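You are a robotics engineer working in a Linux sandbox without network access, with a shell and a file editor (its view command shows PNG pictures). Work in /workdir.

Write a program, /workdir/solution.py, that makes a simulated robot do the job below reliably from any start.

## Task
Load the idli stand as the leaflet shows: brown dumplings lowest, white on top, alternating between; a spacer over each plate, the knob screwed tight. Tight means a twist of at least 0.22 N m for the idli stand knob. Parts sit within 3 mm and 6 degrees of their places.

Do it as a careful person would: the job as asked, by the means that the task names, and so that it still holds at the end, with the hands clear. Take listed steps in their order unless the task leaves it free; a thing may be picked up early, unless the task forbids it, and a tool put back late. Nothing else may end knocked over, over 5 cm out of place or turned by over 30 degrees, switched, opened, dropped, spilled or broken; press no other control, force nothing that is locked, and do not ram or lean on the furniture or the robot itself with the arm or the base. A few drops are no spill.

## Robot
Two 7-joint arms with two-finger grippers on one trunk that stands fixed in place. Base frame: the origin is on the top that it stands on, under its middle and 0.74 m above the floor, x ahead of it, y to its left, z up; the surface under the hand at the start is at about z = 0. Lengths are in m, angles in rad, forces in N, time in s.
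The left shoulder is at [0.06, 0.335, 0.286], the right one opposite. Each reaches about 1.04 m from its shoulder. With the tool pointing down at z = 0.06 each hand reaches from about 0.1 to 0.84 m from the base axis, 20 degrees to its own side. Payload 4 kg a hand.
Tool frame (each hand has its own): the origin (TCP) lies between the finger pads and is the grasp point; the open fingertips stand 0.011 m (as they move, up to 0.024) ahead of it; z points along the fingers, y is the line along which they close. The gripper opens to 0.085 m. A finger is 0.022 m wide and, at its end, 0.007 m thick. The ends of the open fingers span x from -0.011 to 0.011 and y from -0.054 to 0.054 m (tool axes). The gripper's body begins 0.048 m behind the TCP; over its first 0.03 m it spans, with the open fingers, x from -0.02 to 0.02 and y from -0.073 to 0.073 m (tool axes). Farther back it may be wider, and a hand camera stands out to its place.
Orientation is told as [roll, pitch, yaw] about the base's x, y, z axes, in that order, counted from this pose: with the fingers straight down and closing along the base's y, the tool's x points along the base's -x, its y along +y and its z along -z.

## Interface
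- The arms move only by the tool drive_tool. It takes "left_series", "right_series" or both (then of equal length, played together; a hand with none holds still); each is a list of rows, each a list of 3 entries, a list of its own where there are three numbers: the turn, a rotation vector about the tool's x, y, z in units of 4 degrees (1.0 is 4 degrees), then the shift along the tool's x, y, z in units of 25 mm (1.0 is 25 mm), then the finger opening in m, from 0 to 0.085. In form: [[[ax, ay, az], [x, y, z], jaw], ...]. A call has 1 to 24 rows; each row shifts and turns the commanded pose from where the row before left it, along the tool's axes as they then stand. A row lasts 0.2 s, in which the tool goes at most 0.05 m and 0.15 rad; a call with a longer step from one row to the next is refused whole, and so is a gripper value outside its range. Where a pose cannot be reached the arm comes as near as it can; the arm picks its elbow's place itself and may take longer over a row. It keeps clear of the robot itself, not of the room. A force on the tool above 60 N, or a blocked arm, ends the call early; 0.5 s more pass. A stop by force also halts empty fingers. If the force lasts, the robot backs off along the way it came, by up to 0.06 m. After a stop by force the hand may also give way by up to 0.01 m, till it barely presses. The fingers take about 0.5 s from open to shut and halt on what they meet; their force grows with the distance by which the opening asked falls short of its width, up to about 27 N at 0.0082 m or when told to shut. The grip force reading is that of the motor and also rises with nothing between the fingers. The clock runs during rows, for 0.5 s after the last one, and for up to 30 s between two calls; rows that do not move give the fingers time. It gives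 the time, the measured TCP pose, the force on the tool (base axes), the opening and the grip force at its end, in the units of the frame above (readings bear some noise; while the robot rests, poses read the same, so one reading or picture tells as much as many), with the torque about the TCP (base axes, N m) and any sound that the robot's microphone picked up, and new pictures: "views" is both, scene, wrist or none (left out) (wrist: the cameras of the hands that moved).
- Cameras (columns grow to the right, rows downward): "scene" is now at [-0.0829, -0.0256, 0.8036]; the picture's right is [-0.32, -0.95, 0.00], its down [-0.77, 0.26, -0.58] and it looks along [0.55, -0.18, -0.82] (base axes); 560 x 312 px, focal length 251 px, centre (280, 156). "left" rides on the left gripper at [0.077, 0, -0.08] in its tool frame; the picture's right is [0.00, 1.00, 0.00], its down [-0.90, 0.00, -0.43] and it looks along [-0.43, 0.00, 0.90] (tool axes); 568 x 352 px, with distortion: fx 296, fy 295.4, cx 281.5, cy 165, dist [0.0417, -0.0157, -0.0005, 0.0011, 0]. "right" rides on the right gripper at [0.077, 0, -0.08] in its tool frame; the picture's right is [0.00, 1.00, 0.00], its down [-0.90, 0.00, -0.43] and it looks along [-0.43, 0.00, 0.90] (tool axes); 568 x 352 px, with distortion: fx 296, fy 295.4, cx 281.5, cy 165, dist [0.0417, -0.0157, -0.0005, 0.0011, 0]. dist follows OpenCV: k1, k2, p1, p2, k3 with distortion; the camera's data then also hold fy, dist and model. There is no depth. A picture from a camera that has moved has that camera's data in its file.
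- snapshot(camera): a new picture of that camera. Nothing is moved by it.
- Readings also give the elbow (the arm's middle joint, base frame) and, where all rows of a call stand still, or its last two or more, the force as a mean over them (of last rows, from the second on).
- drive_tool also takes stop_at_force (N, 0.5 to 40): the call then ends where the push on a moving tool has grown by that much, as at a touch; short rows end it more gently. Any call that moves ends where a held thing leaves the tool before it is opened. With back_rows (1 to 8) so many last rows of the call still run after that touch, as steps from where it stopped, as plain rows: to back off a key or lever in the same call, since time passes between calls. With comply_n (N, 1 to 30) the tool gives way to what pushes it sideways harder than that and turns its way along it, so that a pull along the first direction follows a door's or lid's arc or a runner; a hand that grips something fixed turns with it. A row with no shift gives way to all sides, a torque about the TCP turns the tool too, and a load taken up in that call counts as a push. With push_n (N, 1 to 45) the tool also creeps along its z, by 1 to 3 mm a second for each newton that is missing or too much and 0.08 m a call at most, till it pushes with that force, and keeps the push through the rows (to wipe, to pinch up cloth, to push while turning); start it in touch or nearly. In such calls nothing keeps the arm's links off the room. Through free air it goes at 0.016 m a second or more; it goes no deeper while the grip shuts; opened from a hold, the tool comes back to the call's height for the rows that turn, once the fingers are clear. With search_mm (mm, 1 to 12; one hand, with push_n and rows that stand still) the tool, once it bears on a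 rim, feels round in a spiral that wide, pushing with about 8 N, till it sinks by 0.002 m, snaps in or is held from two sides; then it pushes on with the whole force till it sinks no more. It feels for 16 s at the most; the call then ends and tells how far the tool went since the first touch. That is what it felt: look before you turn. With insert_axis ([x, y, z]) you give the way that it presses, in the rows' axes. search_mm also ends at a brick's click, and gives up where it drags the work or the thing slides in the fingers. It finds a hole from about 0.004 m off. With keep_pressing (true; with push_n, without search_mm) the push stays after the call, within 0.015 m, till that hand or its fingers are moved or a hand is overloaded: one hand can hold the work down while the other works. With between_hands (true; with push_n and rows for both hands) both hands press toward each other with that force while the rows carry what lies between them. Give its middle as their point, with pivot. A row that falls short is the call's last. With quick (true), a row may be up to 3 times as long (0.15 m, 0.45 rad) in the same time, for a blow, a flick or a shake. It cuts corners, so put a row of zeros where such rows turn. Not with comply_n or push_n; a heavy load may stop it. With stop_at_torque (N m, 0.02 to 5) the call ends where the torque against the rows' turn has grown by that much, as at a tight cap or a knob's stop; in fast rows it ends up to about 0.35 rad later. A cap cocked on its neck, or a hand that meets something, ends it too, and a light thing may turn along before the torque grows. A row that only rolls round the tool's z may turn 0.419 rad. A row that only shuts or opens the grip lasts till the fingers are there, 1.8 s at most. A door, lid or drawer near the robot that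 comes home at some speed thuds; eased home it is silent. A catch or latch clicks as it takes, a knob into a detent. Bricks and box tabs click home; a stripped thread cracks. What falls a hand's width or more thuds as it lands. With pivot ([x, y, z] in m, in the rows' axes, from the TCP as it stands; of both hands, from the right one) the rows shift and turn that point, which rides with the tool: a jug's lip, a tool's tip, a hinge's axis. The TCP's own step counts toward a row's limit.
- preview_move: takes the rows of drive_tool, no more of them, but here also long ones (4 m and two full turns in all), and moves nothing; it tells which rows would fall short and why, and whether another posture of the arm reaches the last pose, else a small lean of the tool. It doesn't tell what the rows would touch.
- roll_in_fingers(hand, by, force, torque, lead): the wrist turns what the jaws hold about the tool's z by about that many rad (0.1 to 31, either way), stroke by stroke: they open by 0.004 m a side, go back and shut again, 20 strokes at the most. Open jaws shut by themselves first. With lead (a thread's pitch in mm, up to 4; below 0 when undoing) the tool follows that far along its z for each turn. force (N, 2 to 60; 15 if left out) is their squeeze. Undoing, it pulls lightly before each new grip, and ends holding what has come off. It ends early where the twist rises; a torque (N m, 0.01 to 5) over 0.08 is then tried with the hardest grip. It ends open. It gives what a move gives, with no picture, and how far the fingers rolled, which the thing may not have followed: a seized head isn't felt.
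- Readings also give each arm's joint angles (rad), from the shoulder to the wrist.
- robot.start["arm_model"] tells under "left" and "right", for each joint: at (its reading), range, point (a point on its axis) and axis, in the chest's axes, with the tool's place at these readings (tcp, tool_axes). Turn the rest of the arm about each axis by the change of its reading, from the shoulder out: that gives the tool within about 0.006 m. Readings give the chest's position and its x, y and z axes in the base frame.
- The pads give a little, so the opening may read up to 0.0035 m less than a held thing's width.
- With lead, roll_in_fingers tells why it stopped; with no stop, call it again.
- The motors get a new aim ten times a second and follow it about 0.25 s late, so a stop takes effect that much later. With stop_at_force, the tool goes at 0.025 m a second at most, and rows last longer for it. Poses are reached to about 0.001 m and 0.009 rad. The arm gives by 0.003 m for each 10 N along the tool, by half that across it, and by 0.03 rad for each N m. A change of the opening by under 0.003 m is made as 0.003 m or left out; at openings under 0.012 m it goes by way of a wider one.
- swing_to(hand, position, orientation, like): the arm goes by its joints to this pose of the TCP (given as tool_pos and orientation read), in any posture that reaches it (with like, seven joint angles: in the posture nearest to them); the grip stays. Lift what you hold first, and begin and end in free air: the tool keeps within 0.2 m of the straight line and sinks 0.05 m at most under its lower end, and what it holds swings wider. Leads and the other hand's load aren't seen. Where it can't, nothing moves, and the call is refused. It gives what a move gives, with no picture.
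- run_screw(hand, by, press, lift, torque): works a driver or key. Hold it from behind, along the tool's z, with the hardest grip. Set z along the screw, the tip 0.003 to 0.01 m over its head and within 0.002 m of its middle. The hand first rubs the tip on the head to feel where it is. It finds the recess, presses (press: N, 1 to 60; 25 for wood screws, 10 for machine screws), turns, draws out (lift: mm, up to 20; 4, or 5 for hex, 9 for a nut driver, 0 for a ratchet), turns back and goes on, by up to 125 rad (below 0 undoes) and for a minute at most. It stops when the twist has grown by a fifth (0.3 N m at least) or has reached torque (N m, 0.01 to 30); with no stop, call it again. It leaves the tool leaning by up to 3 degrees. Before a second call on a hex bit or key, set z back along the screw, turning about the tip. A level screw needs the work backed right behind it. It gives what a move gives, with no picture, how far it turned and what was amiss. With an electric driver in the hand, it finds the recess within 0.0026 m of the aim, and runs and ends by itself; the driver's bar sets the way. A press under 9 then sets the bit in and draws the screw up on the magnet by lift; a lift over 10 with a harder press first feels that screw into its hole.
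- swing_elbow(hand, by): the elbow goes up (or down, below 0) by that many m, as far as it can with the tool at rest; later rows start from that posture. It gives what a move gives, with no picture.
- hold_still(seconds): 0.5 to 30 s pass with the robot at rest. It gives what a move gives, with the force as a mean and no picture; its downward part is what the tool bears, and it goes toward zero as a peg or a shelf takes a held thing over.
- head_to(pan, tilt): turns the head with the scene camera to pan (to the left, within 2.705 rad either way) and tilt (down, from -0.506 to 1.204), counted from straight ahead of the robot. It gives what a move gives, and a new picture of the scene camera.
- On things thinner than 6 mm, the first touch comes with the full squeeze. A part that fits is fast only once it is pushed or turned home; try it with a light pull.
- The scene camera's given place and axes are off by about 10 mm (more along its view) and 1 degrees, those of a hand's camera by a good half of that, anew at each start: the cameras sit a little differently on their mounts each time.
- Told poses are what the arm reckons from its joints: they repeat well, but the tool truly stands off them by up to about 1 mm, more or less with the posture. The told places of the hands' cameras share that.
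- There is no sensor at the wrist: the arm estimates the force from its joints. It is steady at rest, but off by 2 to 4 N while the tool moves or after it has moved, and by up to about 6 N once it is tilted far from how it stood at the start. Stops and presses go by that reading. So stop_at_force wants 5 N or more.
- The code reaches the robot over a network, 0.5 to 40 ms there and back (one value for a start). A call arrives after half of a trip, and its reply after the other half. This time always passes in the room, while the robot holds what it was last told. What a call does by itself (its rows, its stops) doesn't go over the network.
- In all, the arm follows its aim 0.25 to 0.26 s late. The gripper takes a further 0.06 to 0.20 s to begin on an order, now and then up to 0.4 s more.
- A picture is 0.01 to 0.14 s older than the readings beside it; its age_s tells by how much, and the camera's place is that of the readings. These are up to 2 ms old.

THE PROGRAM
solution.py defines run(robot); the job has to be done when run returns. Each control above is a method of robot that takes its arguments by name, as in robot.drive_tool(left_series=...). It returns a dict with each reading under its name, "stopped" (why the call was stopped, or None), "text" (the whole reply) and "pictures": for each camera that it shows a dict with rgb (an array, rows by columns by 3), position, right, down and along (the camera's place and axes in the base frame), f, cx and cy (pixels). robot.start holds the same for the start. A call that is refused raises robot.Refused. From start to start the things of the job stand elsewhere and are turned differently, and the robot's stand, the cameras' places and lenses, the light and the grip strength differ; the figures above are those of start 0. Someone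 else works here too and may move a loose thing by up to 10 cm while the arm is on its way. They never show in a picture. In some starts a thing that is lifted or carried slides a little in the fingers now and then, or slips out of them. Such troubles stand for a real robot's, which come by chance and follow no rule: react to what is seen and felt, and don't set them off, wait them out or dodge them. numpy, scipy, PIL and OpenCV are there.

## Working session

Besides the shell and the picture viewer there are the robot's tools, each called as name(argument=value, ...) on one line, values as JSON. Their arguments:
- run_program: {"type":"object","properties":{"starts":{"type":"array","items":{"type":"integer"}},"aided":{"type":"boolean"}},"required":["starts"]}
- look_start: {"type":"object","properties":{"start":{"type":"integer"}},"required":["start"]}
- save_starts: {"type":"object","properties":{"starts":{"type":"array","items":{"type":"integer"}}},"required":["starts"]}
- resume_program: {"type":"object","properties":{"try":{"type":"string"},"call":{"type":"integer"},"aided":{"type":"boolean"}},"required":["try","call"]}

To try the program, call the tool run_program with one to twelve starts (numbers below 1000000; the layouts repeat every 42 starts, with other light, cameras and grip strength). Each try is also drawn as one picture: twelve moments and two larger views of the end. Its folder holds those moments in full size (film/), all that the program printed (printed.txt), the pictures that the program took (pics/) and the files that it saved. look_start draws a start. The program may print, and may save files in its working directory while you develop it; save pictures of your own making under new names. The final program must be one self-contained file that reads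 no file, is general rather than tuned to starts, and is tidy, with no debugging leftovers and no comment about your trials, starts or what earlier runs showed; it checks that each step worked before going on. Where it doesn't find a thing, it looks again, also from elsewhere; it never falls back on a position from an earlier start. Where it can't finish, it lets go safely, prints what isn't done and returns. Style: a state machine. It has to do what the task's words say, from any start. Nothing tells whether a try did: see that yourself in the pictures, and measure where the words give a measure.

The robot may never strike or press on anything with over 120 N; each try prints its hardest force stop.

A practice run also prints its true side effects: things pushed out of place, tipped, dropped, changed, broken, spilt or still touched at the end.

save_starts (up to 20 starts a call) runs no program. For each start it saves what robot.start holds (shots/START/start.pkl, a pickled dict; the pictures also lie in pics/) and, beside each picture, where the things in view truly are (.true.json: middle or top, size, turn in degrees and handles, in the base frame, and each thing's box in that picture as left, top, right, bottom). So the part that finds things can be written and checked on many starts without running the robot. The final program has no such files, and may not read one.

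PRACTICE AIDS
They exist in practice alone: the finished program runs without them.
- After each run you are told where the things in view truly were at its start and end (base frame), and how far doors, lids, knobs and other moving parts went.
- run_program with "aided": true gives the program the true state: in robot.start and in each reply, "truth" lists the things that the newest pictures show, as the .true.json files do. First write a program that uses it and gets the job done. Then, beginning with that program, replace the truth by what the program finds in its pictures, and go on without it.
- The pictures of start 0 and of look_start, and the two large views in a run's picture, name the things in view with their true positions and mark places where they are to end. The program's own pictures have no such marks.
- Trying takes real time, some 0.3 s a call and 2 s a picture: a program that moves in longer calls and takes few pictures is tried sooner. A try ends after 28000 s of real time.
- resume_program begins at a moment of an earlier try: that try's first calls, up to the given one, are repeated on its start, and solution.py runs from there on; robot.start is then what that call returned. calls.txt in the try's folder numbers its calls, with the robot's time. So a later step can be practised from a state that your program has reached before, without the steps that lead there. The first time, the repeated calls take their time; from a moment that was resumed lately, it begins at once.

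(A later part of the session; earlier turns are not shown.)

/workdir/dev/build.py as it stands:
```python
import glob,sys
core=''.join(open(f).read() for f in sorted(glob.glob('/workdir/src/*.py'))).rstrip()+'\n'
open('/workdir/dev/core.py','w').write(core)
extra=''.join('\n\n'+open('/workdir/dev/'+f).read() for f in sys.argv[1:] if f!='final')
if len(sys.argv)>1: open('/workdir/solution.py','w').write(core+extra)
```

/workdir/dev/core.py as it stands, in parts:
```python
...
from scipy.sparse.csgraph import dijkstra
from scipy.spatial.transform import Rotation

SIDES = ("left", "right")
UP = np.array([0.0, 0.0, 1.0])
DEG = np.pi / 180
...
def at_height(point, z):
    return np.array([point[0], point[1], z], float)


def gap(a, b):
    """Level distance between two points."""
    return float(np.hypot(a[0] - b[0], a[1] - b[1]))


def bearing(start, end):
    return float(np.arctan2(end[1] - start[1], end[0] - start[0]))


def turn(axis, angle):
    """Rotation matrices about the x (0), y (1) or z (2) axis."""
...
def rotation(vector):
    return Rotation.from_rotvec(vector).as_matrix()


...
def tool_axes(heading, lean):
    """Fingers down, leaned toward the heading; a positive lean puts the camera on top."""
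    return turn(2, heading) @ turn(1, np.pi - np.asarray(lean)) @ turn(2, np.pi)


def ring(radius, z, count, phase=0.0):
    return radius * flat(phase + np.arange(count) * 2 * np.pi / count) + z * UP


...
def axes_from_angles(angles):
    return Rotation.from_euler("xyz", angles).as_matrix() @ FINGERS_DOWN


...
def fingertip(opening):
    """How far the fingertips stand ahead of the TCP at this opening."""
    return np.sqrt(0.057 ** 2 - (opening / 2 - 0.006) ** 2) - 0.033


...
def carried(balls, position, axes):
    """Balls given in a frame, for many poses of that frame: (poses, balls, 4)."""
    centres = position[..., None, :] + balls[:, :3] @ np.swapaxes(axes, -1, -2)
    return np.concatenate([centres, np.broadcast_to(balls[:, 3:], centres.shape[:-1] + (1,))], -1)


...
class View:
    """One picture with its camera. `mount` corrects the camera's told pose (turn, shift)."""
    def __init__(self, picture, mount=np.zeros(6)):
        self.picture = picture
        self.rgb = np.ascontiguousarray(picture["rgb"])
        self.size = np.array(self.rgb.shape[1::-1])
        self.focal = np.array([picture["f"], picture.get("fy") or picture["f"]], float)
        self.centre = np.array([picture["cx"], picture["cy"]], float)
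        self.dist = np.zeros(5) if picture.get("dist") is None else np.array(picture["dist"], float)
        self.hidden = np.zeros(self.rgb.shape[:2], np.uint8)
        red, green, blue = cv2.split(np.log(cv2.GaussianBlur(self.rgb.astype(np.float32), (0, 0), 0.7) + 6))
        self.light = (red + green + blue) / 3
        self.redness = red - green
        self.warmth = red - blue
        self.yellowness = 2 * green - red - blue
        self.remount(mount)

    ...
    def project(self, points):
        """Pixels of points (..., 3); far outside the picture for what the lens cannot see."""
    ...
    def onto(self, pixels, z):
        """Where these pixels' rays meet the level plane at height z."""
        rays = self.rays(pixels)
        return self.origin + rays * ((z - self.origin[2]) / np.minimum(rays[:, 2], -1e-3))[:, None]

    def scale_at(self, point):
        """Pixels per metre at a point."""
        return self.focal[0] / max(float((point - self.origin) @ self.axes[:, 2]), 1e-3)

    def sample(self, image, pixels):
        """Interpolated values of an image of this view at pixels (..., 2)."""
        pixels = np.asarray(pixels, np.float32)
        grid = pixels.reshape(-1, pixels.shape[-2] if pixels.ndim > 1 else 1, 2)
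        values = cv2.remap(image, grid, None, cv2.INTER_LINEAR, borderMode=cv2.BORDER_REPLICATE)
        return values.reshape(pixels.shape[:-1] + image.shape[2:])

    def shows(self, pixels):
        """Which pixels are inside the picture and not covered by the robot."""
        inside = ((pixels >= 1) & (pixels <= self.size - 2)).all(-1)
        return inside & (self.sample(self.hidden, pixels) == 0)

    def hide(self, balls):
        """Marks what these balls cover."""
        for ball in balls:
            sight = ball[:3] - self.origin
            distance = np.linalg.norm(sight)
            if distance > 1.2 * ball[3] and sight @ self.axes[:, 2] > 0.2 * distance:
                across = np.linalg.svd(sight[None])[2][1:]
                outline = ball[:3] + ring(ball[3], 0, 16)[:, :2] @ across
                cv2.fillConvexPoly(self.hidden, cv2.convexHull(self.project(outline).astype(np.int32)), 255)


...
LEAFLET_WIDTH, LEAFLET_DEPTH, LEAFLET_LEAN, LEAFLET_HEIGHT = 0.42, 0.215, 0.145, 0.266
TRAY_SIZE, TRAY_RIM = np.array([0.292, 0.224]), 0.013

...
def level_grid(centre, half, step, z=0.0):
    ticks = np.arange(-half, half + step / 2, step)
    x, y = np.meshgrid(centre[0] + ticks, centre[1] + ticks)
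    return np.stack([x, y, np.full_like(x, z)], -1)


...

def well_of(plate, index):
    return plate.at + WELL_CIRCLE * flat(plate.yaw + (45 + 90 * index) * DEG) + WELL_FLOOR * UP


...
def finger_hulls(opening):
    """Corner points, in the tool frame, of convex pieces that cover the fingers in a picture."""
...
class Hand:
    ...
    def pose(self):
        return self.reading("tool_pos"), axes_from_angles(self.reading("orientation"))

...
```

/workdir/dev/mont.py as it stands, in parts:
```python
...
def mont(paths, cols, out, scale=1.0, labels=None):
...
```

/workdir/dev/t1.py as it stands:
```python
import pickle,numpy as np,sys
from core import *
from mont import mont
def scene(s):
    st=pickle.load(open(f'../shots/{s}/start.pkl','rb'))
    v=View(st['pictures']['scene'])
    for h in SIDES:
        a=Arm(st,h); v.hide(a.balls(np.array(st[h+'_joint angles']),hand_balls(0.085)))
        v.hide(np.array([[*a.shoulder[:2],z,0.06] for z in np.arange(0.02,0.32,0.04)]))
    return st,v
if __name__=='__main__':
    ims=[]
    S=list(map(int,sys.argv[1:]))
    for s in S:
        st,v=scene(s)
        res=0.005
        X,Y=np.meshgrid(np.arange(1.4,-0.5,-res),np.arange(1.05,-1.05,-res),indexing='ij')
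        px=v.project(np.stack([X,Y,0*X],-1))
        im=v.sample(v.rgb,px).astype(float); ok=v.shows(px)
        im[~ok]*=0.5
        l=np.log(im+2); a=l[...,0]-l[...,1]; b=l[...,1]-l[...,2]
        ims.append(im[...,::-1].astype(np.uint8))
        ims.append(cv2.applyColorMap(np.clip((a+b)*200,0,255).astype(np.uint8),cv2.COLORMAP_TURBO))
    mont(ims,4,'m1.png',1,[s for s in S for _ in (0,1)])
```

```bash
cd /workdir; python3 - <<'E'
import cv2,numpy as np
rows=[]
for s in (3,10,17):
    a=[cv2.resize(cv2.imread(f'shots/{s}/pics/000_{c}.png'),(560,330)) for c in ('scene','left','right')]
    rows.append(np.hstack(a))
cv2.imwrite('/tmp/m.png',np.vstack(rows))
E
cat dev/lay.py dev/t3.py | cut -c1-220; ls shots/3 shots/3/pics
```

```text
import json,pickle,numpy as np
from core import *
KINDS={'idli stand foot':STAND,'idli plate':PLATE,'brass spacer':SPACER,'ragi dumpling':BROWN,'rice dumpling':WHITE}
def from_truth(t):
    k=KINDS[t['name']]; return Thing(k,at_height(t['centre'],t['foot_top_z'][0]),np.radians(t['yaw']))
def layout(s):
    th={}
    for c in ('scene','left','right'):
        for t in json.load(open(f'/workdir/shots/{s}/pics/000_{c}.true.json'))['things']:
            if t['name'] in KINDS: th[(t['name'],tuple(t['centre']))]=t
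    return [from_truth(t) for t in th.values()]
if __name__=='__main__':
    for s in range(30):
        L=layout(s); print(s,[sum(t.kind is k for t in L) for k in KINDS.values()],[t.at[:2].tolist() for t in L if t.kind is STAND],np.mean([t.at[:2] for t in L if t.kind in DUMPLINGS],0).round(2))
import time,sys
from t1 import *
from lay import *
def world(s):
    st,v=scene(s)
    W=World({h:Arm(st,h) for h in SIDES})
    T=find_table([v]); W.table,W.leaflet=find_leaflet([v],T)
    if s==23:
        W.table=Patch(T.centre,np.pi,T.size); W.leaflet=Patch(W.table.world([0.05,0.322,0]),np.pi,W.leaflet.size)
    g=level_grid((0.3,0),0.8,0.005,0.004)
    W.tray=best_patch(vote([v],leafiness,g)+0.5,g,TRAY_SIZE-0.02,np.arange(0,180,2)*DEG)[1]; W.tray.size=TRAY_SIZE
    L=layout(s); W.stand=[t for t in L if t.kind is STAND][0]; W.loose=[t for t in L if t.kind is not STAND]
    W.choose_parking()
    return st,W
if __name__=='__main__':
  for s in map(int,sys.argv[1:]):
    st,W=world(s); t0=time.time(); J=dict(W.parked); out=[]
    S=W.stand.at; yaw=bearing(S,W.arms['left' if S[1]>0 else 'right'].shoulder)
    def do(kinds,goal,leans=None,keep=False):
        best=None
        for t in [t for t in W.loose if t.kind in kinds][:3 if kinds!=DUMPLINGS else 2]:
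            o=W.transfers(t,goal,J,leans)
            if o and (best is None or o[0].cost<best[0].cost): best=(o[0],t)
        if best is None: out.append(f'{goal.kind.name[0]}:NONE'); W.stack.append(goal); return
        o,t=best; arm=W.arms[o.side]; ob=W.around(o.side,[t])
        r1=route(arm,W.around(o.side),J[o.side],o.pick_joints,hand_balls(0.085))
        p,R=arm.forward(o.pick_joints)[:2]; b=t.balls(); b[:,:3]=(b[:,:3]+PICK_HOVER*UP-p)@R
        r2=route(arm,ob,o.pick_joints,o.place_joints,np.vstack([hand_balls(t.kind.width),b]),R.T@UP)
        out.append(f'{t.kind.name[0]}:{o.side[0]}{o.lean/DEG:.0f}/{o.cost:.1f}/{len(r1) if r1 else "X"}{len(r2) if r2 else "X"}')
        J.update(W.parked); J[o.side]=o.place_joints
        if not keep: W.loose.remove(t)
        W.stack.append(goal)
    for k in range(3):
        P=Thing(PLATE,at_height(S,COLLAR_TOP+TIER*k),yaw+k*np.pi/4); do((PLATE,),P)
        if any(t.kind is SPACER for t in W.loose): do((SPACER,),Thing(SPACER,P.at+HUB_TOP*UP))
        for i in range(4): do(DUMPLINGS,Thing(BROWN,well_of(P,i)),keep=k==0)
    K=Thing(KNOB,at_height(S,0.154))
    kc=[W.approaches(h,K,0.,HEADINGS,0.06,W.around(h)).cost.min().round(1) for h in SIDES]
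    print(s,' '.join(out),'knob',*kc,f'{time.time()-t0:.0f}s',flush=True)
shots/3:
pics
start.pkl

shots/3/pics:
000_left.json
000_left.png
000_left.true.json
000_right.json
000_right.png
000_right.true.json
000_scene.json
000_scene.png
000_scene.true.json
```

View /tmp/m.png

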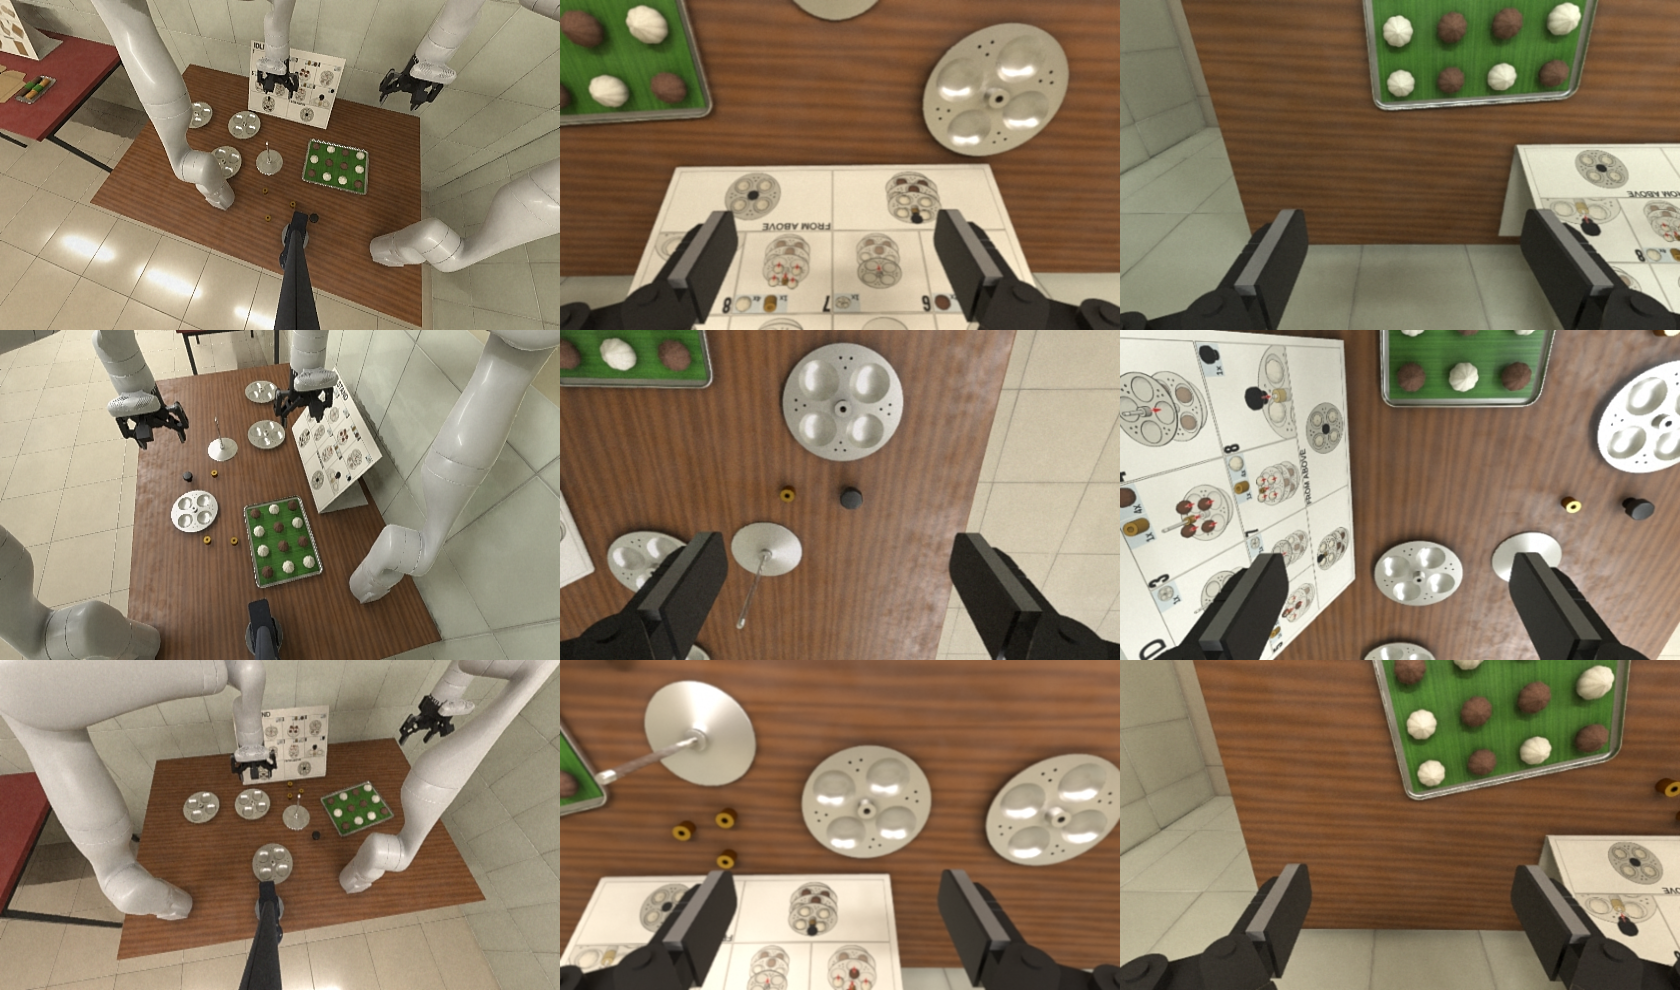

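```bash
cd /workdir; cat dev/t1.py dev/mont.py dev/crop.py | cut -c1-200; python3 - <<'E'
import pickle,json
p=pickle.load(open('runs/011_start22/pics.pkl','rb')); print(list(p))
p=pickle.load(open('runs/012_start22/pics.pkl','rb')); print(list(p))
print(json.load(open('shots/3/pics/000_left.true.json'))['things'][0])
E
```

```text
import pickle,numpy as np,sys
from core import *
from mont import mont
def scene(s):
    st=pickle.load(open(f'../shots/{s}/start.pkl','rb'))
    v=View(st['pictures']['scene'])
    for h in SIDES:
        a=Arm(st,h); v.hide(a.balls(np.array(st[h+'_joint angles']),hand_balls(0.085)))
        v.hide(np.array([[*a.shoulder[:2],z,0.06] for z in np.arange(0.02,0.32,0.04)]))
    return st,v
if __name__=='__main__':
    ims=[]
    S=list(map(int,sys.argv[1:]))
    for s in S:
        st,v=scene(s)
        res=0.005
        X,Y=np.meshgrid(np.arange(1.4,-0.5,-res),np.arange(1.05,-1.05,-res),indexing='ij')
        px=v.project(np.stack([X,Y,0*X],-1))
        im=v.sample(v.rgb,px).astype(float); ok=v.shows(px)
        im[~ok]*=0.5
        l=np.log(im+2); a=l[...,0]-l[...,1]; b=l[...,1]-l[...,2]
        ims.append(im[...,::-1].astype(np.uint8))
        ims.append(cv2.applyColorMap(np.clip((a+b)*200,0,255).astype(np.uint8),cv2.COLORMAP_TURBO))
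    mont(ims,4,'m1.png',1,[s for s in S for _ in (0,1)])
import sys, cv2, numpy as np
def mont(paths, cols, out, scale=1.0, labels=None):
    ims=[]
    for i,p in enumerate(paths):
        im=cv2.imread(p) if isinstance(p,str) else p
        if scale!=1: im=cv2.resize(im,None,fx=scale,fy=scale,interpolation=cv2.INTER_CUBIC)
        im=im.copy()
        cv2.putText(im,str(labels[i] if labels else i),(4,16),cv2.FONT_HERSHEY_SIMPLEX,0.55,(0,255,255),2)
        ims.append(im)
    h=max(i.shape[0] for i in ims); w=max(i.shape[1] for i in ims)
    rows=(len(ims)+cols-1)//cols
    M=np.zeros((rows*h,cols*w,3),np.uint8)
    for k,im in enumerate(ims):
        M[k//cols*h:k//cols*h+im.shape[0],k%cols*w:k%cols*w+im.shape[1]]=im
    cv2.imwrite(out,M)
if __name__=='__main__':
    out,cols,scale=sys.argv[1],int(sys.argv[2]),float(sys.argv[3])
    ps=sys.argv[4:]
    mont(ps,cols,out,scale,[p.split('/')[1][:14]+' '+p.split('/')[-1][:-4] for p in ps])
import cv2, sys
sys.path.insert(0,'/workdir/dev')
from mont import mont
def crop(p,x,y,w,h,s,gain=1.0):
    im=cv2.imread(p) if isinstance(p,str) else p
    im=cv2.copyMakeBorder(im,200,200,200,200,cv2.BORDER_CONSTANT)
    c=im[y+200:y+200+h,x+200:x+200+w]
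    c=cv2.resize(cv2.convertScaleAbs(c,alpha=gain),None,fx=s,fy=s,interpolation=cv2.INTER_CUBIC)
    for u in range((x+9)//10*10,x+w,10):
        X=int((u-x+0.5)*s); cv2.line(c,(X,c.shape[0]-6),(X,c.shape[0]),(0,255,255),1)
        if u%20==0: cv2.putText(c,str(u),(X-12,c.shape[0]-8),0,0.35,(0,255,255),1)
    for v in range((y+9)//10*10,y+h,10):
        Y=int((v-y+0.5)*s); cv2.line(c,(0,Y),(6,Y),(0,255,255),1)
        if v%20==0: cv2.putText(c,str(v),(8,Y+4),0,0.35,(0,255,255),1)
    return c
['000_pre_plate', '001_held_plate', '002_over_plate', '003_tip_plate', '004_done_plate', '005_pre_space', '006_held_space', '007_over_space', '008_tip_space', '009_done_space', '010_pre_brown', '011_held_brown', '012_over_d', '013_low_d', '014_seat_d', '015_done_d', '016_pre_brown', '017_held_brown', '018_over_d', '019_low_d', '020_seat_d', '021_done_d', '022_pre_brown', '023_held_brown', '024_over_d', '025_low_d', '026_seat_d', '027_done_d', '028_pre_brown', '029_held_brown', '030_over_d', '031_low_d', '032_seat_d', '033_done_d', '034_pre_plate', '035_held_plate', '036_over_plate', '037_tip_plate', '038_done_plate', '039_pre_space', '040_held_space', '041_over_space', '042_tip_space', '043_done_space', '044_pre_brown', '045_held_brown', '046_over_d', '047_low_d', '048_seat_d', '049_done_d', '050_pre_white', '051_held_white', '052_over_d', '053_low_d', '054_seat_d', '055_done_d', '056_pre_brown', '057_held_brown', '058_over_d', '059_low_d', '060_seat_d', '061_done_d', '062_pre_white', '063_held_white', '064_over_d', '065_low_d', '066_seat_d', '067_done_d', '068_pre_plate', '069_held_plate', '070_over_plate', '071_tip_plate', '072_done_plate', '073_pre_space', '074_held_space', '075_over_space', '076_tip_space', '077_done_space']
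['000_pre_plate', '001_held_plate', '002_over_plate', '003_tip_plate', '004_done_plate', '005_pre_space', '006_held_space', '007_over_space', '008_tip_space', '009_done_space', '010_pre_plate', '011_held_plate', '012_over_plate', '013_tip_plate', '014_done_plate', '015_pre_space', '016_held_space', '017_over_space', '018_tip_space', '019_done_space', '020_pre_plate', '021_held_plate', '022_over_plate', '023_tip_plate', '024_done_plate', '025_pre_space', '026_held_space', '027_over_space', '028_tip_space', '029_done_space', '030_pre_brown', '031_held_brown', '032_over_d', '033_seat_d', '034_done_d', '035_pre_white', '036_held_white', '037_over_d', '038_seat_d', '039_done_d', '040_pre_brown', '041_held_brown', '042_over_d', '043_seat_d', '044_done_d', '045_pre_white', '046_held_white', '047_over_d', '048_seat_d', '049_done_d', '050_knob_top', '051_pre_knob', '052_held_knob']
{'name': 'idli stand foot', 'centre': [0.271, 0.196, 0.081], 'size': [0.124, 0.124, 0.163], 'yaw': 176.0, 'tilt': 0, 'foot_top_z': [0.0, 0.163], 'box': [221, -24, 338, 21]}
```

```bash
cd /workdir/dev; python3 - <<'E'
import pickle
from mont import mont
p=pickle.load(open('../runs/011_start22/pics.pkl','rb')); q=pickle.load(open('../runs/012_start22/pics.pkl','rb'))
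names=['034_pre_plate','036_over_plate','038_done_plate','039_pre_space','041_over_space','043_done_space','050_pre_white','052_over_d','067_done_d']
mont([p[n]['pic']['rgb'][:,:,::-1] for n in names],3,'/tmp/m.png',1,names)
E
```

```text
(no output)
```

View /tmp/m.png

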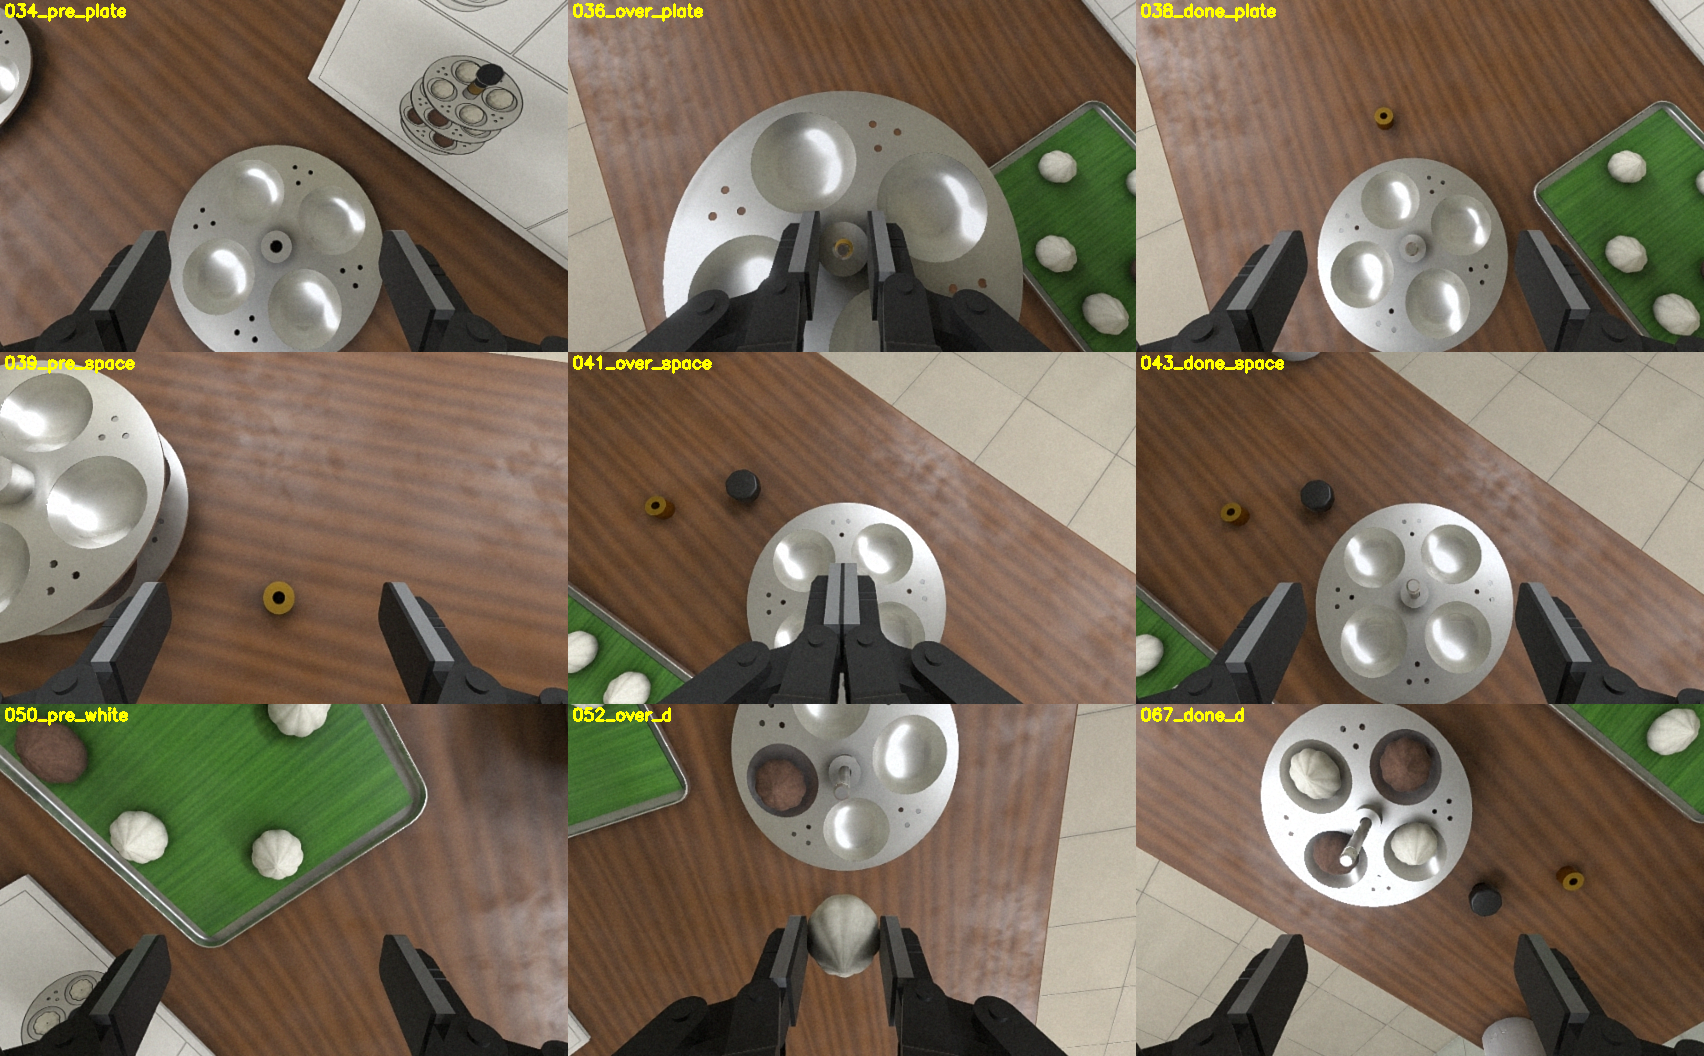

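```bash
cd /workdir; cat > src/f_things.py <<'E'

# ---------------------------------------------------------------- the parts

PLATE_FACE, HUB_TOP, HUB_RADIUS, BORE_RADIUS = 0.012, 0.026, 0.011, 0.0045
WELL_CIRCLE, WELL_FLOOR = 0.046, 0.002
COLLAR_TOP, ROD_TOP, ROD_RADIUS, TIER = 0.022, 0.163, 0.004, 0.044
STEAM_HOLES = np.vstack([ring(0.052, PLATE_FACE, 4), ring(0.064, PLATE_FACE, 4, 6 * DEG),
                         ring(0.064, PLATE_FACE, 4, -6 * DEG)])


@dataclass(frozen=True)
class Kind:
    """A kind of part: its shape and how it is held."""
    name: str
    profile: tuple          # (radius, height) points of its outline, from the base up
    rough: float            # how far the true outline strays from that
    width: float            # between the fingers when held
    clear: float            # the opening with which the fingers go round it
    bite: float             # how far above its base the fingers end
    leans: tuple            # leans of the tool in degrees, the best first

    @property
    def radius(self):
        return max(r for r, _ in self.profile)

    @property
    def waist(self):
        """The height at which it is widest."""
        return float(np.mean([z for r, z in self.profile if r == self.radius]))

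    @property
    def height(self):
        return self.profile[-1][1]


DUMPLING = dict(profile=((0.011, 0), (0.0160, 0.005), (0.0178, 0.012), (0.0158, 0.019), (0.009, 0.027), (0.001, 0.033)),
                rough=0.0007, width=0.035, clear=0.048, bite=0.0125, leans=(0, 10, -10, 20, -20, 30, -30, 40))
PLATE = Kind("plate", ((0.066, 0), (0.082, PLATE_FACE - 0.001), (0.082, PLATE_FACE), (HUB_RADIUS, HUB_TOP)),
             0.0001, 0.022, 0.044, 0.0147, (40, 47, 34, 54, 61))
SPACER = Kind("spacer", ((0.011, 0), (0.011, 0.018)), 0.0001, 0.022, 0.042, 0.003, (40, 47, 34, 54, 61, 20, 0, -20))
KNOB = Kind("knob", ((0.0105, 0), (0.018, 0.014), (0.018, 0.025), (0.016, 0.027)),
            0.0005, 0.0355, 0.054, 0.008, (0, 20, -20, 40, -35, 55))
BROWN = Kind("brown dumpling", **DUMPLING)
WHITE = Kind("white dumpling", **DUMPLING)
STAND = Kind("stand", ((0.062, 0), (0.062, 0.003), (HUB_RADIUS, COLLAR_TOP)), 0.0001, 0.008, 0.040, 0.100, (70, 80, 60))
DUMPLINGS = (BROWN, WHITE)


@dataclass(eq=False)
class Thing:
    """One part: the middle of its base and its own axes. A plate's x axis points to steam holes."""
    kind: Kind
    at: np.ndarray
    axes: np.ndarray = field(default_factory=lambda: np.eye(3))

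    @property
    def yaw(self):
        return bearing((0, 0), self.axes[:, 0])

    @property
    def tilt(self):
        return float(np.arccos(np.clip(self.axes[2, 2], -1, 1)))

    @property
    def middle(self):
        return self.place(self.kind.waist * UP)

    def place(self, points):
        """Points of the part's own frame, in the frame that the part is given in."""
        return self.at + points @ self.axes.T

    def moved(self, motion):
        """The part after a shift (first three numbers) and a turn about its middle (last three)."""
        spin = rotation(motion[3:])
        return Thing(self.kind, self.middle + motion[:3] + spin @ (self.at - self.middle), spin @ self.axes)

    def seen_from(self, position, axes):
        return Thing(self.kind, (self.at - position) @ axes, axes.T @ self.axes)

    def carried_to(self, position, axes):
        return Thing(self.kind, position + axes @ self.at, axes @ self.axes)

    def skin(self, count=72):
        """Points on its surface, in its own frame."""
        return np.vstack([ring(radius, z, count) for radius, z in self.kind.profile])

    def posts(self):
        """Upright cylinders (x, y, radius, top) that hold it."""
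        x, y, z = self.at
        if self.kind is PLATE:
            return [(x, y, PLATE.radius, z + PLATE_FACE), (x, y, HUB_RADIUS, z + HUB_TOP)]
        if self.kind is STAND:
            return [(x, y, STAND.radius, 0.008), (x, y, 0.035, 0.016), (x, y, HUB_RADIUS, COLLAR_TOP),
                    (x, y, ROD_RADIUS, ROD_TOP)]
        points = self.place(self.skin(12))
        return [(*self.middle[:2], np.hypot(*(points - self.middle)[:, :2].T).max(), points[:, 2].max())]

    def balls(self):
        """Balls that hold it, for when it is carried."""
        if self.kind is PLATE:
            rim = np.vstack([ring(0.071, 0.008, 16), ring(0.035, 0.008, 6)])
            return np.c_[self.place(rim), np.full(len(rim), 0.012)]
        if self.kind is STAND:
            return np.c_[self.place(ring(0.052, 0.010, 12)), np.full(12, 0.010)]
        return np.array([[*self.middle, self.kind.radius + 0.002]])


def well_of(plate, index):
    return plate.place(ring(WELL_CIRCLE, WELL_FLOOR, 4, 45 * DEG)[index])


def grip_offset(kind, heading, lean):
    """From the middle of a part's base to the TCP, with the pads' lowest corner on the part's axis."""
    axes = tool_axes(heading, lean)
    tip = fingertip(kind.width)
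    corner = -0.011 * np.clip(lean / (35 * DEG), -1, 1)
    offset = -axes[..., 0] * corner - axes[..., 2] * tip
    offset[..., 2] = kind.bite + tip * np.cos(lean) + 0.011 * abs(np.sin(lean))
    return offset

E
cat > src/f_when_seen.py <<'E'

# ---------------------------------------------------------------- finding parts in pictures

def freedom(shifts=(), spins=(), axes=np.eye(3)):
    """The ways a part may differ from a guess: likely shifts along and turns about the given axes."""
    rows = [np.r_[size * axis, 0, 0, 0] for size, axis in zip(shifts, axes.T) if size]
    return np.array(rows + [np.r_[0, 0, 0, size * axis] for size, axis in zip(spins, axes.T) if size])


STANDING = freedom((0.02, 0.02), (0, 0, 0.2))
STACKED = freedom((0.02, 0.02, 0.002), (0.02, 0.02, 0.2))


@dataclass
class Sighting:
    """A part as fitted to one picture."""
    thing: Thing
    shown: float            # the share of its outline that the picture shows
    support: float          # the share of that which lies on an edge
    holes: dict             # of a plate: the pixels of the steam holes that were found
    inside: dict            # its colour
    outside: dict           # the colour round it

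    def contrast(self, name):
        return self.inside[name] - self.outside[name]


def outline(view, thing, count=48):
    """Points of a part (in its own frame) on its outline in a picture, and the outward normals there."""
    points, normals = thing.skin(), ring(1, 0, count)[:, :2]
    return points[(view.project(thing.place(points)) @ normals.T).argmax(0)], normals


def nearest_edges(view, pixels, normals, reach):
    """The likeliest colour edge along each normal: how far out it lies, and how strong it is."""
    steps = np.arange(-np.ceil(reach) - 1, np.ceil(reach) + 1.1, 0.5)
    lines = pixels[:, None] + normals[:, None] * steps[:, None]
    aside = normals[:, None, ::-1] * (1, -1)
    colours = sum(view.sample(view.colour, lines + side * aside) for side in (-1, 0, 1)) / 3
    slope = np.linalg.norm(np.gradient(colours, 0.5, axis=1), axis=-1) / (colours[..., 0].mean(1)[:, None] + 15)
    before, here, after = slope[:, :-2], slope[:, 1:-1], slope[:, 2:]
    peaks = np.where((here >= before) & (here > after) & view.shows(lines)[:, 1:-1], here, 0)
    best = np.arange(len(pixels)), (peaks * np.exp(-(steps[1:-1] / reach) ** 2)).argmax(1)
    bend = np.minimum(before[best] + after[best] - 2 * here[best], -1e-6)
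    return steps[1:-1][best[1]] + np.clip(0.25 * (before[best] - after[best]) / bend, -0.3, 0.3), peaks[best]


def steam_holes(view, plate, slack):
    """Looks for the pattern of holes on a plate's face; returns the turn that fits and the holes' pixels."""
    step = 0.0005
    face = level_grid((0, 0), 0.076, step, PLATE_FACE)
    pixels = view.project(plate.place(face))
    picture = view.sample(view.colour, pixels)
    blur = [cv2.GaussianBlur(picture, (0, 0), size / step) for size in (0.0009, 0.0022)]
    spot = (blur[0] - blur[1]) / (blur[1][..., :1] + 15)
    strength = np.hypot(np.minimum(spot[..., 0], 0), np.linalg.norm(spot[..., 1:], axis=-1))
    strength *= ndimage.minimum_filter(view.shows(pixels), 11)
    cells = np.argwhere((strength == ndimage.maximum_filter(strength, 7)) & (strength > 0.018))
    if len(cells) < 3:
        return 0.0, {}
    spots, scores = face[tuple(cells.T)], np.minimum(strength[tuple(cells.T)], 0.08)
    shifts = level_grid((0, 0), slack, 0.001).reshape(-1, 1, 3)
    turns = np.arange(-45, 45) * DEG
    places = (STEAM_HOLES @ np.swapaxes(turn(2, turns), 1, 2))[:, None] + shifts
    distance, nearest = cKDTree(spots).query(places)
    matches = scores[nearest] * np.exp(-(distance / 0.0014) ** 2)
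    best = np.unravel_index(matches.sum(-1).argmax(), matches.shape[:2])
    found = {}
    for index in np.flatnonzero(distance[best] < 0.0016):
        row, column = cells[nearest[best][index]]
        patch = np.s_[max(row - 4, 0):row + 5, max(column - 4, 0):column + 5]
        weights = np.maximum(strength[patch] - 0.5 * strength[row, column], 0)[..., None]
        found[index] = (pixels[patch] * weights).sum((0, 1)) / weights.sum()
    return turns[best[0]], found


def fit(view, guess, ways=STANDING, reach=0.004):
    """Moves a guess, in the given ways, until it lies on the part's edges and holes in a picture."""
    scale = view.scale_at(guess.middle)
    noise = np.hypot(0.5, guess.kind.rough * scale)
    amounts, thing, holes = np.zeros(len(ways) + 1), guess, {}
    rounds = [max(reach * scale, 3), max(reach * scale / 2, 3 * noise), 3 * noise]
    for number, span in enumerate(rounds):
        if guess.kind is PLATE and number:
            spin, holes = steam_holes(view, thing, 0.003 if number == 1 else 0.001)
            guess, thing = (Thing(PLATE, part.at, part.axes @ turn(2, spin)) for part in (guess, thing))
        points, normals = outline(view, thing)
        pixels = view.project(thing.place(points))
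        shown = view.shows(pixels - 2 * normals) & view.shows(pixels + 2 * normals)
        if shown.sum() < 8:
            return None
        offsets, strength = nearest_edges(view, pixels, normals, span)
        edges = (pixels * normals).sum(1) + offsets
        weights = shown * np.minimum(strength / 0.06, 1) / noise * (0.4 if len(holes) > 4 else 1)
        marks, targets = STEAM_HOLES[list(holes)], np.reshape(list(holes.values()), (-1, 2))

        def misses(amounts):
            part = guess.moved(amounts[:-1] @ ways)
            seen = view.project(part.place(np.vstack([points, marks])))
            off_edge = (seen[:len(points)] * normals).sum(1) + amounts[-1] * noise / 2 - edges
            return np.r_[weights * off_edge, (seen[len(points):] - targets).ravel() / 0.4, amounts]

        amounts = least_squares(misses, amounts, loss="cauchy", f_scale=span / noise / 2, xtol=1e-3, ftol=1e-3).x
        thing = guess.moved(amounts[:-1] @ ways)
    left = np.abs(misses(amounts)[:len(points)]) / np.maximum(weights, 1e-6)
    support = ((left < 2 * noise) & (strength > 0.025))[shown].mean()
    middle = view.project(thing.middle)
    inner = np.vstack([middle + share * (pixels[shown] - middle) for share in (0.55, 0.75)])
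    outer = (pixels + normals * (2.5 + 0.0015 * scale))[shown]
    inside, outside = ({name: float(np.median(view.sample(getattr(view, name), band)))
                        for name in ("light", "warmth", "redness", "yellowness")} for band in (inner, outer))
    return Sighting(thing, shown.mean(), support, holes, inside, outside)


def prominence(view, kind):
    """A picture in which this kind of part is bright against the table and the tray."""
    if kind is SPACER:
        return view.yellowness * (view.redness > -0.05)
    if kind is KNOB:
        return -view.light - 0.5 * view.warmth
    if kind is WHITE:
        return view.light - 0.5 * view.warmth
    if kind is BROWN:
        return 2 * (np.minimum(view.redness, 0.15) - view.yellowness)
    return 0.3 * view.light - view.warmth


def guesses(view, kind, z=0.0, count=10):
    """Places at height z where a picture has a blob like this kind of part, the likeliest first."""
    step = 0.004 if kind.radius > 0.05 else 0.0025
    grid = level_grid(view.onto([view.centre], z)[0], min(1.4 * (view.origin[2] - z), 0.5), step, z + kind.waist)
    pixels = view.project(grid)
    shown = view.shows(pixels).astype(np.float32)
    values = view.sample(prominence(view, kind), pixels) * shown
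    radii = np.linalg.norm(level_grid((0, 0), step * np.ceil(1.2 * kind.radius / step + 3), step), axis=-1)
    means, enough = [], True
    for area in (radii < kind.radius, (radii > kind.radius + step) & (radii < 1.2 * kind.radius + 3 * step)):
        total, share = (cv2.filter2D(image, -1, area / area.sum(), borderType=cv2.BORDER_CONSTANT)
                        for image in (values, shown))
        means.append(total / np.maximum(share, 0.01))
        enough &= share > 0.4
    score = (means[0] - means[1]) * enough
    peaks = (score == ndimage.maximum_filter(score, int(2 * kind.radius / step))) & (score > 0.12)
    return [Thing(kind, at_height(point, z)) for point in grid[peaks][np.argsort(-score[peaks])][:count]]

E
python3 - <<'E'
import re
p='/workdir/src/d_view.py'; s=open(p).read()
s=s.replace('''        red, green, blue = cv2.split(np.log(cv2.GaussianBlur(self.rgb.astype(np.float32), (0, 0), 0.7) + 6))
''','''        smooth = cv2.GaussianBlur(self.rgb.astype(np.float32), (0, 0), 0.7)
        self.colour = smooth @ np.array([(1 / 3, 1 / 3, 1 / 3), (1.2, -1.2, 0), (0, 0.8, -0.8)], np.float32).T
        red, green, blue = cv2.split(np.log(smooth + 6))
''')
s=s.replace('''    def hide(self, balls):''','''    def cover(self, points):
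        """Marks what a convex body with these corners covers."""
        ahead = points[(points - self.origin) @ self.axes[:, 2] > 0.01]
        if len(ahead) > 2:
            cv2.fillConvexPoly(self.hidden, cv2.convexHull(self.project(ahead).round().astype(np.int32)), 255)

    def hide(self, balls):''')
s=s.replace('''                outline = ball[:3] + ring(ball[3], 0, 16)[:, :2] @ across
                cv2.fillConvexPoly(self.hidden, cv2.convexHull(self.project(outline).astype(np.int32)), 255)
''','''                self.cover(ball[:3] + ring(ball[3], 0, 16)[:, :2] @ across)
''')
open(p,'w').write(s)
p='/workdir/src/a_head.py'; s=open(p).read()
s=s.replace('from scipy.spatial.transform','from scipy.spatial import cKDTree\nfrom scipy.spatial.transform'); open(p,'w').write(s)
p='/workdir/src/h_world.py'; s=open(p).read()
s=s[:s.index('\n\ndef well_of')]+'\n'; open(p,'w').write(s)
p='/workdir/src/e_room.py'; s=open(p).read()
s=s.replace('TRAY_SIZE, TRAY_RIM = np.array([0.292, 0.224]), 0.013','TRAY_SIZE, TRAY_FLOOR, TRAY_RIM = np.array([0.292, 0.224]), 0.004, 0.013'); open(p,'w').write(s)
E
python3 dev/build.py
cat > dev/p1.py <<'E'
import pickle,json,sys,time
from core import *
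from mont import mont
KINDS={'idli stand foot':STAND,'idli plate':PLATE,'brass spacer':SPACER,'ragi dumpling':BROWN,'rice dumpling':WHITE}
def from_truth(t):
    k=KINDS[t['name']]; z=0 if k is STAND else t['centre'][2]-k.height/2
    th=Thing(k,at_height(t['centre'],z),turn(2,np.radians(t['yaw']))); th.raw=t; return th
def finger_mask(v,pose,width):
    for piece in finger_hulls(width): v.cover(pose[0]+piece@pose[1].T)
def start_view(s,h):
    st=pickle.load(open(f'../shots/{s}/start.pkl','rb')); v=View(st['pictures'][h])
    finger_mask(v,(np.array(st[h+'_tool_pos']),axes_from_angles(st[h+'_orientation'])),st[h+'_width'])
    T=[from_truth(t) for c in ('scene','left','right') for t in json.load(open(f'../shots/{s}/pics/000_{c}.true.json'))['things'] if t['name'] in KINDS]
    return v,T
COL={PLATE:(255,0,0),STAND:(255,255,0),SPACER:(0,255,255),KNOB:(255,0,255),BROWN:(0,0,255),WHITE:(0,255,0)}
def draw(im,v,s,z=1):
    p,n=outline(v,s.thing); px=v.project(s.thing.place(p))
    for q in px[::2]: cv2.circle(im,tuple(((q+0.5)*z).astype(int).tolist()),1,COL[s.thing.kind],-1)
    for q in s.holes.values(): cv2.circle(im,tuple(((q+0.5)*z).astype(int).tolist()),5,(0,255,0),1)
if __name__=='__main__':
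    rows=[]; t0=time.time()
    for s in range(30):
        for h in SIDES:
            v,T=start_view(s,h)
            for k in (PLATE,STAND,SPACER,KNOB,BROWN,WHITE):
                for g in guesses(v,k,TRAY_FLOOR if k in DUMPLINGS else 0,14 if k in DUMPLINGS else 6):
                    f=fit(v,g)
                    if f is None: continue
                    d=min([gap(t.at,f.thing.at) for t in T if t.kind is k],default=1)
                    rows.append(dict(s=s,h=h,k=k.name,d=d,shown=f.shown,sup=f.support,n=len(f.holes),at=f.thing.at,px=v.project(f.thing.middle),i=f.inside,o=f.outside))
    pickle.dump(rows,open('/tmp/rows.pkl','wb')); print(time.time()-t0,len(rows))
E
cd dev; python3 p1.py
```

```text
144.0376307964325 2839
```

```bash
cd /workdir/dev; cat > p2.py <<'E'
import pickle,numpy as np,cv2
from mont import mont
R=pickle.load(open('/tmp/rows.pkl','rb'))
kinds=['plate','stand','spacer','knob','brown dumpling','white dumpling']
def plot(rows,fx,fy,xr,yr,name):
    im=np.full((300,330,3),255,np.uint8)
    for t in np.arange(np.ceil(xr[0]*2)/2,xr[1],0.5): X=int((t-xr[0])/(xr[1]-xr[0])*330); cv2.line(im,(X,0),(X,300),(220,220,220)); cv2.putText(im,'%.1f'%t,(X,296),0,0.35,(0,0,0))
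    for t in np.arange(np.ceil(yr[0]*2)/2,yr[1],0.5): Y=int(300-(t-yr[0])/(yr[1]-yr[0])*300); cv2.line(im,(0,Y),(330,Y),(220,220,220)); cv2.putText(im,'%.1f'%t,(0,Y),0,0.35,(0,0,0))
    for good in (0,1):
      for r in rows:
        if (r['d']<0.014)==good:
            cv2.circle(im,(int((fx(r)-xr[0])/(xr[1]-xr[0])*330),int(300-(fy(r)-yr[0])/(yr[1]-yr[0])*300)),2,(0,150,0) if good else (0,0,255),-1)
    cv2.putText(im,name,(30,14),0,0.45,(0,0,0)); return im
c=lambda n:(lambda r:r['i'][n]-r['o'][n]); i=lambda n:(lambda r:r['i'][n])
ims=[]
for f in range(3):
  for k in kinds:
    rows=[r for r in R if r['k']==k]; hi=[r for r in rows if r['sup']>0.6 and r['shown']>0.5]
    ims.append([lambda:plot(rows,lambda r:r['shown'],lambda r:r['sup'],(0,1.05),(0,1.1),k+' shown/support'),
      lambda:plot(hi,c('light'),c('warmth'),(-2,2),(-1.5,1.5),'dlight/dwarmth'),
      lambda:plot(hi,i('redness'),i('yellowness'),(-0.7,1),(-0.7,1.6),'red/yellow')][f]())
cv2.imwrite('/tmp/m.png',np.vstack([np.hstack(ims[j*6:j*6+6]) for j in range(3)]))
E
python3 p2.py
```

```text
(no output)
```

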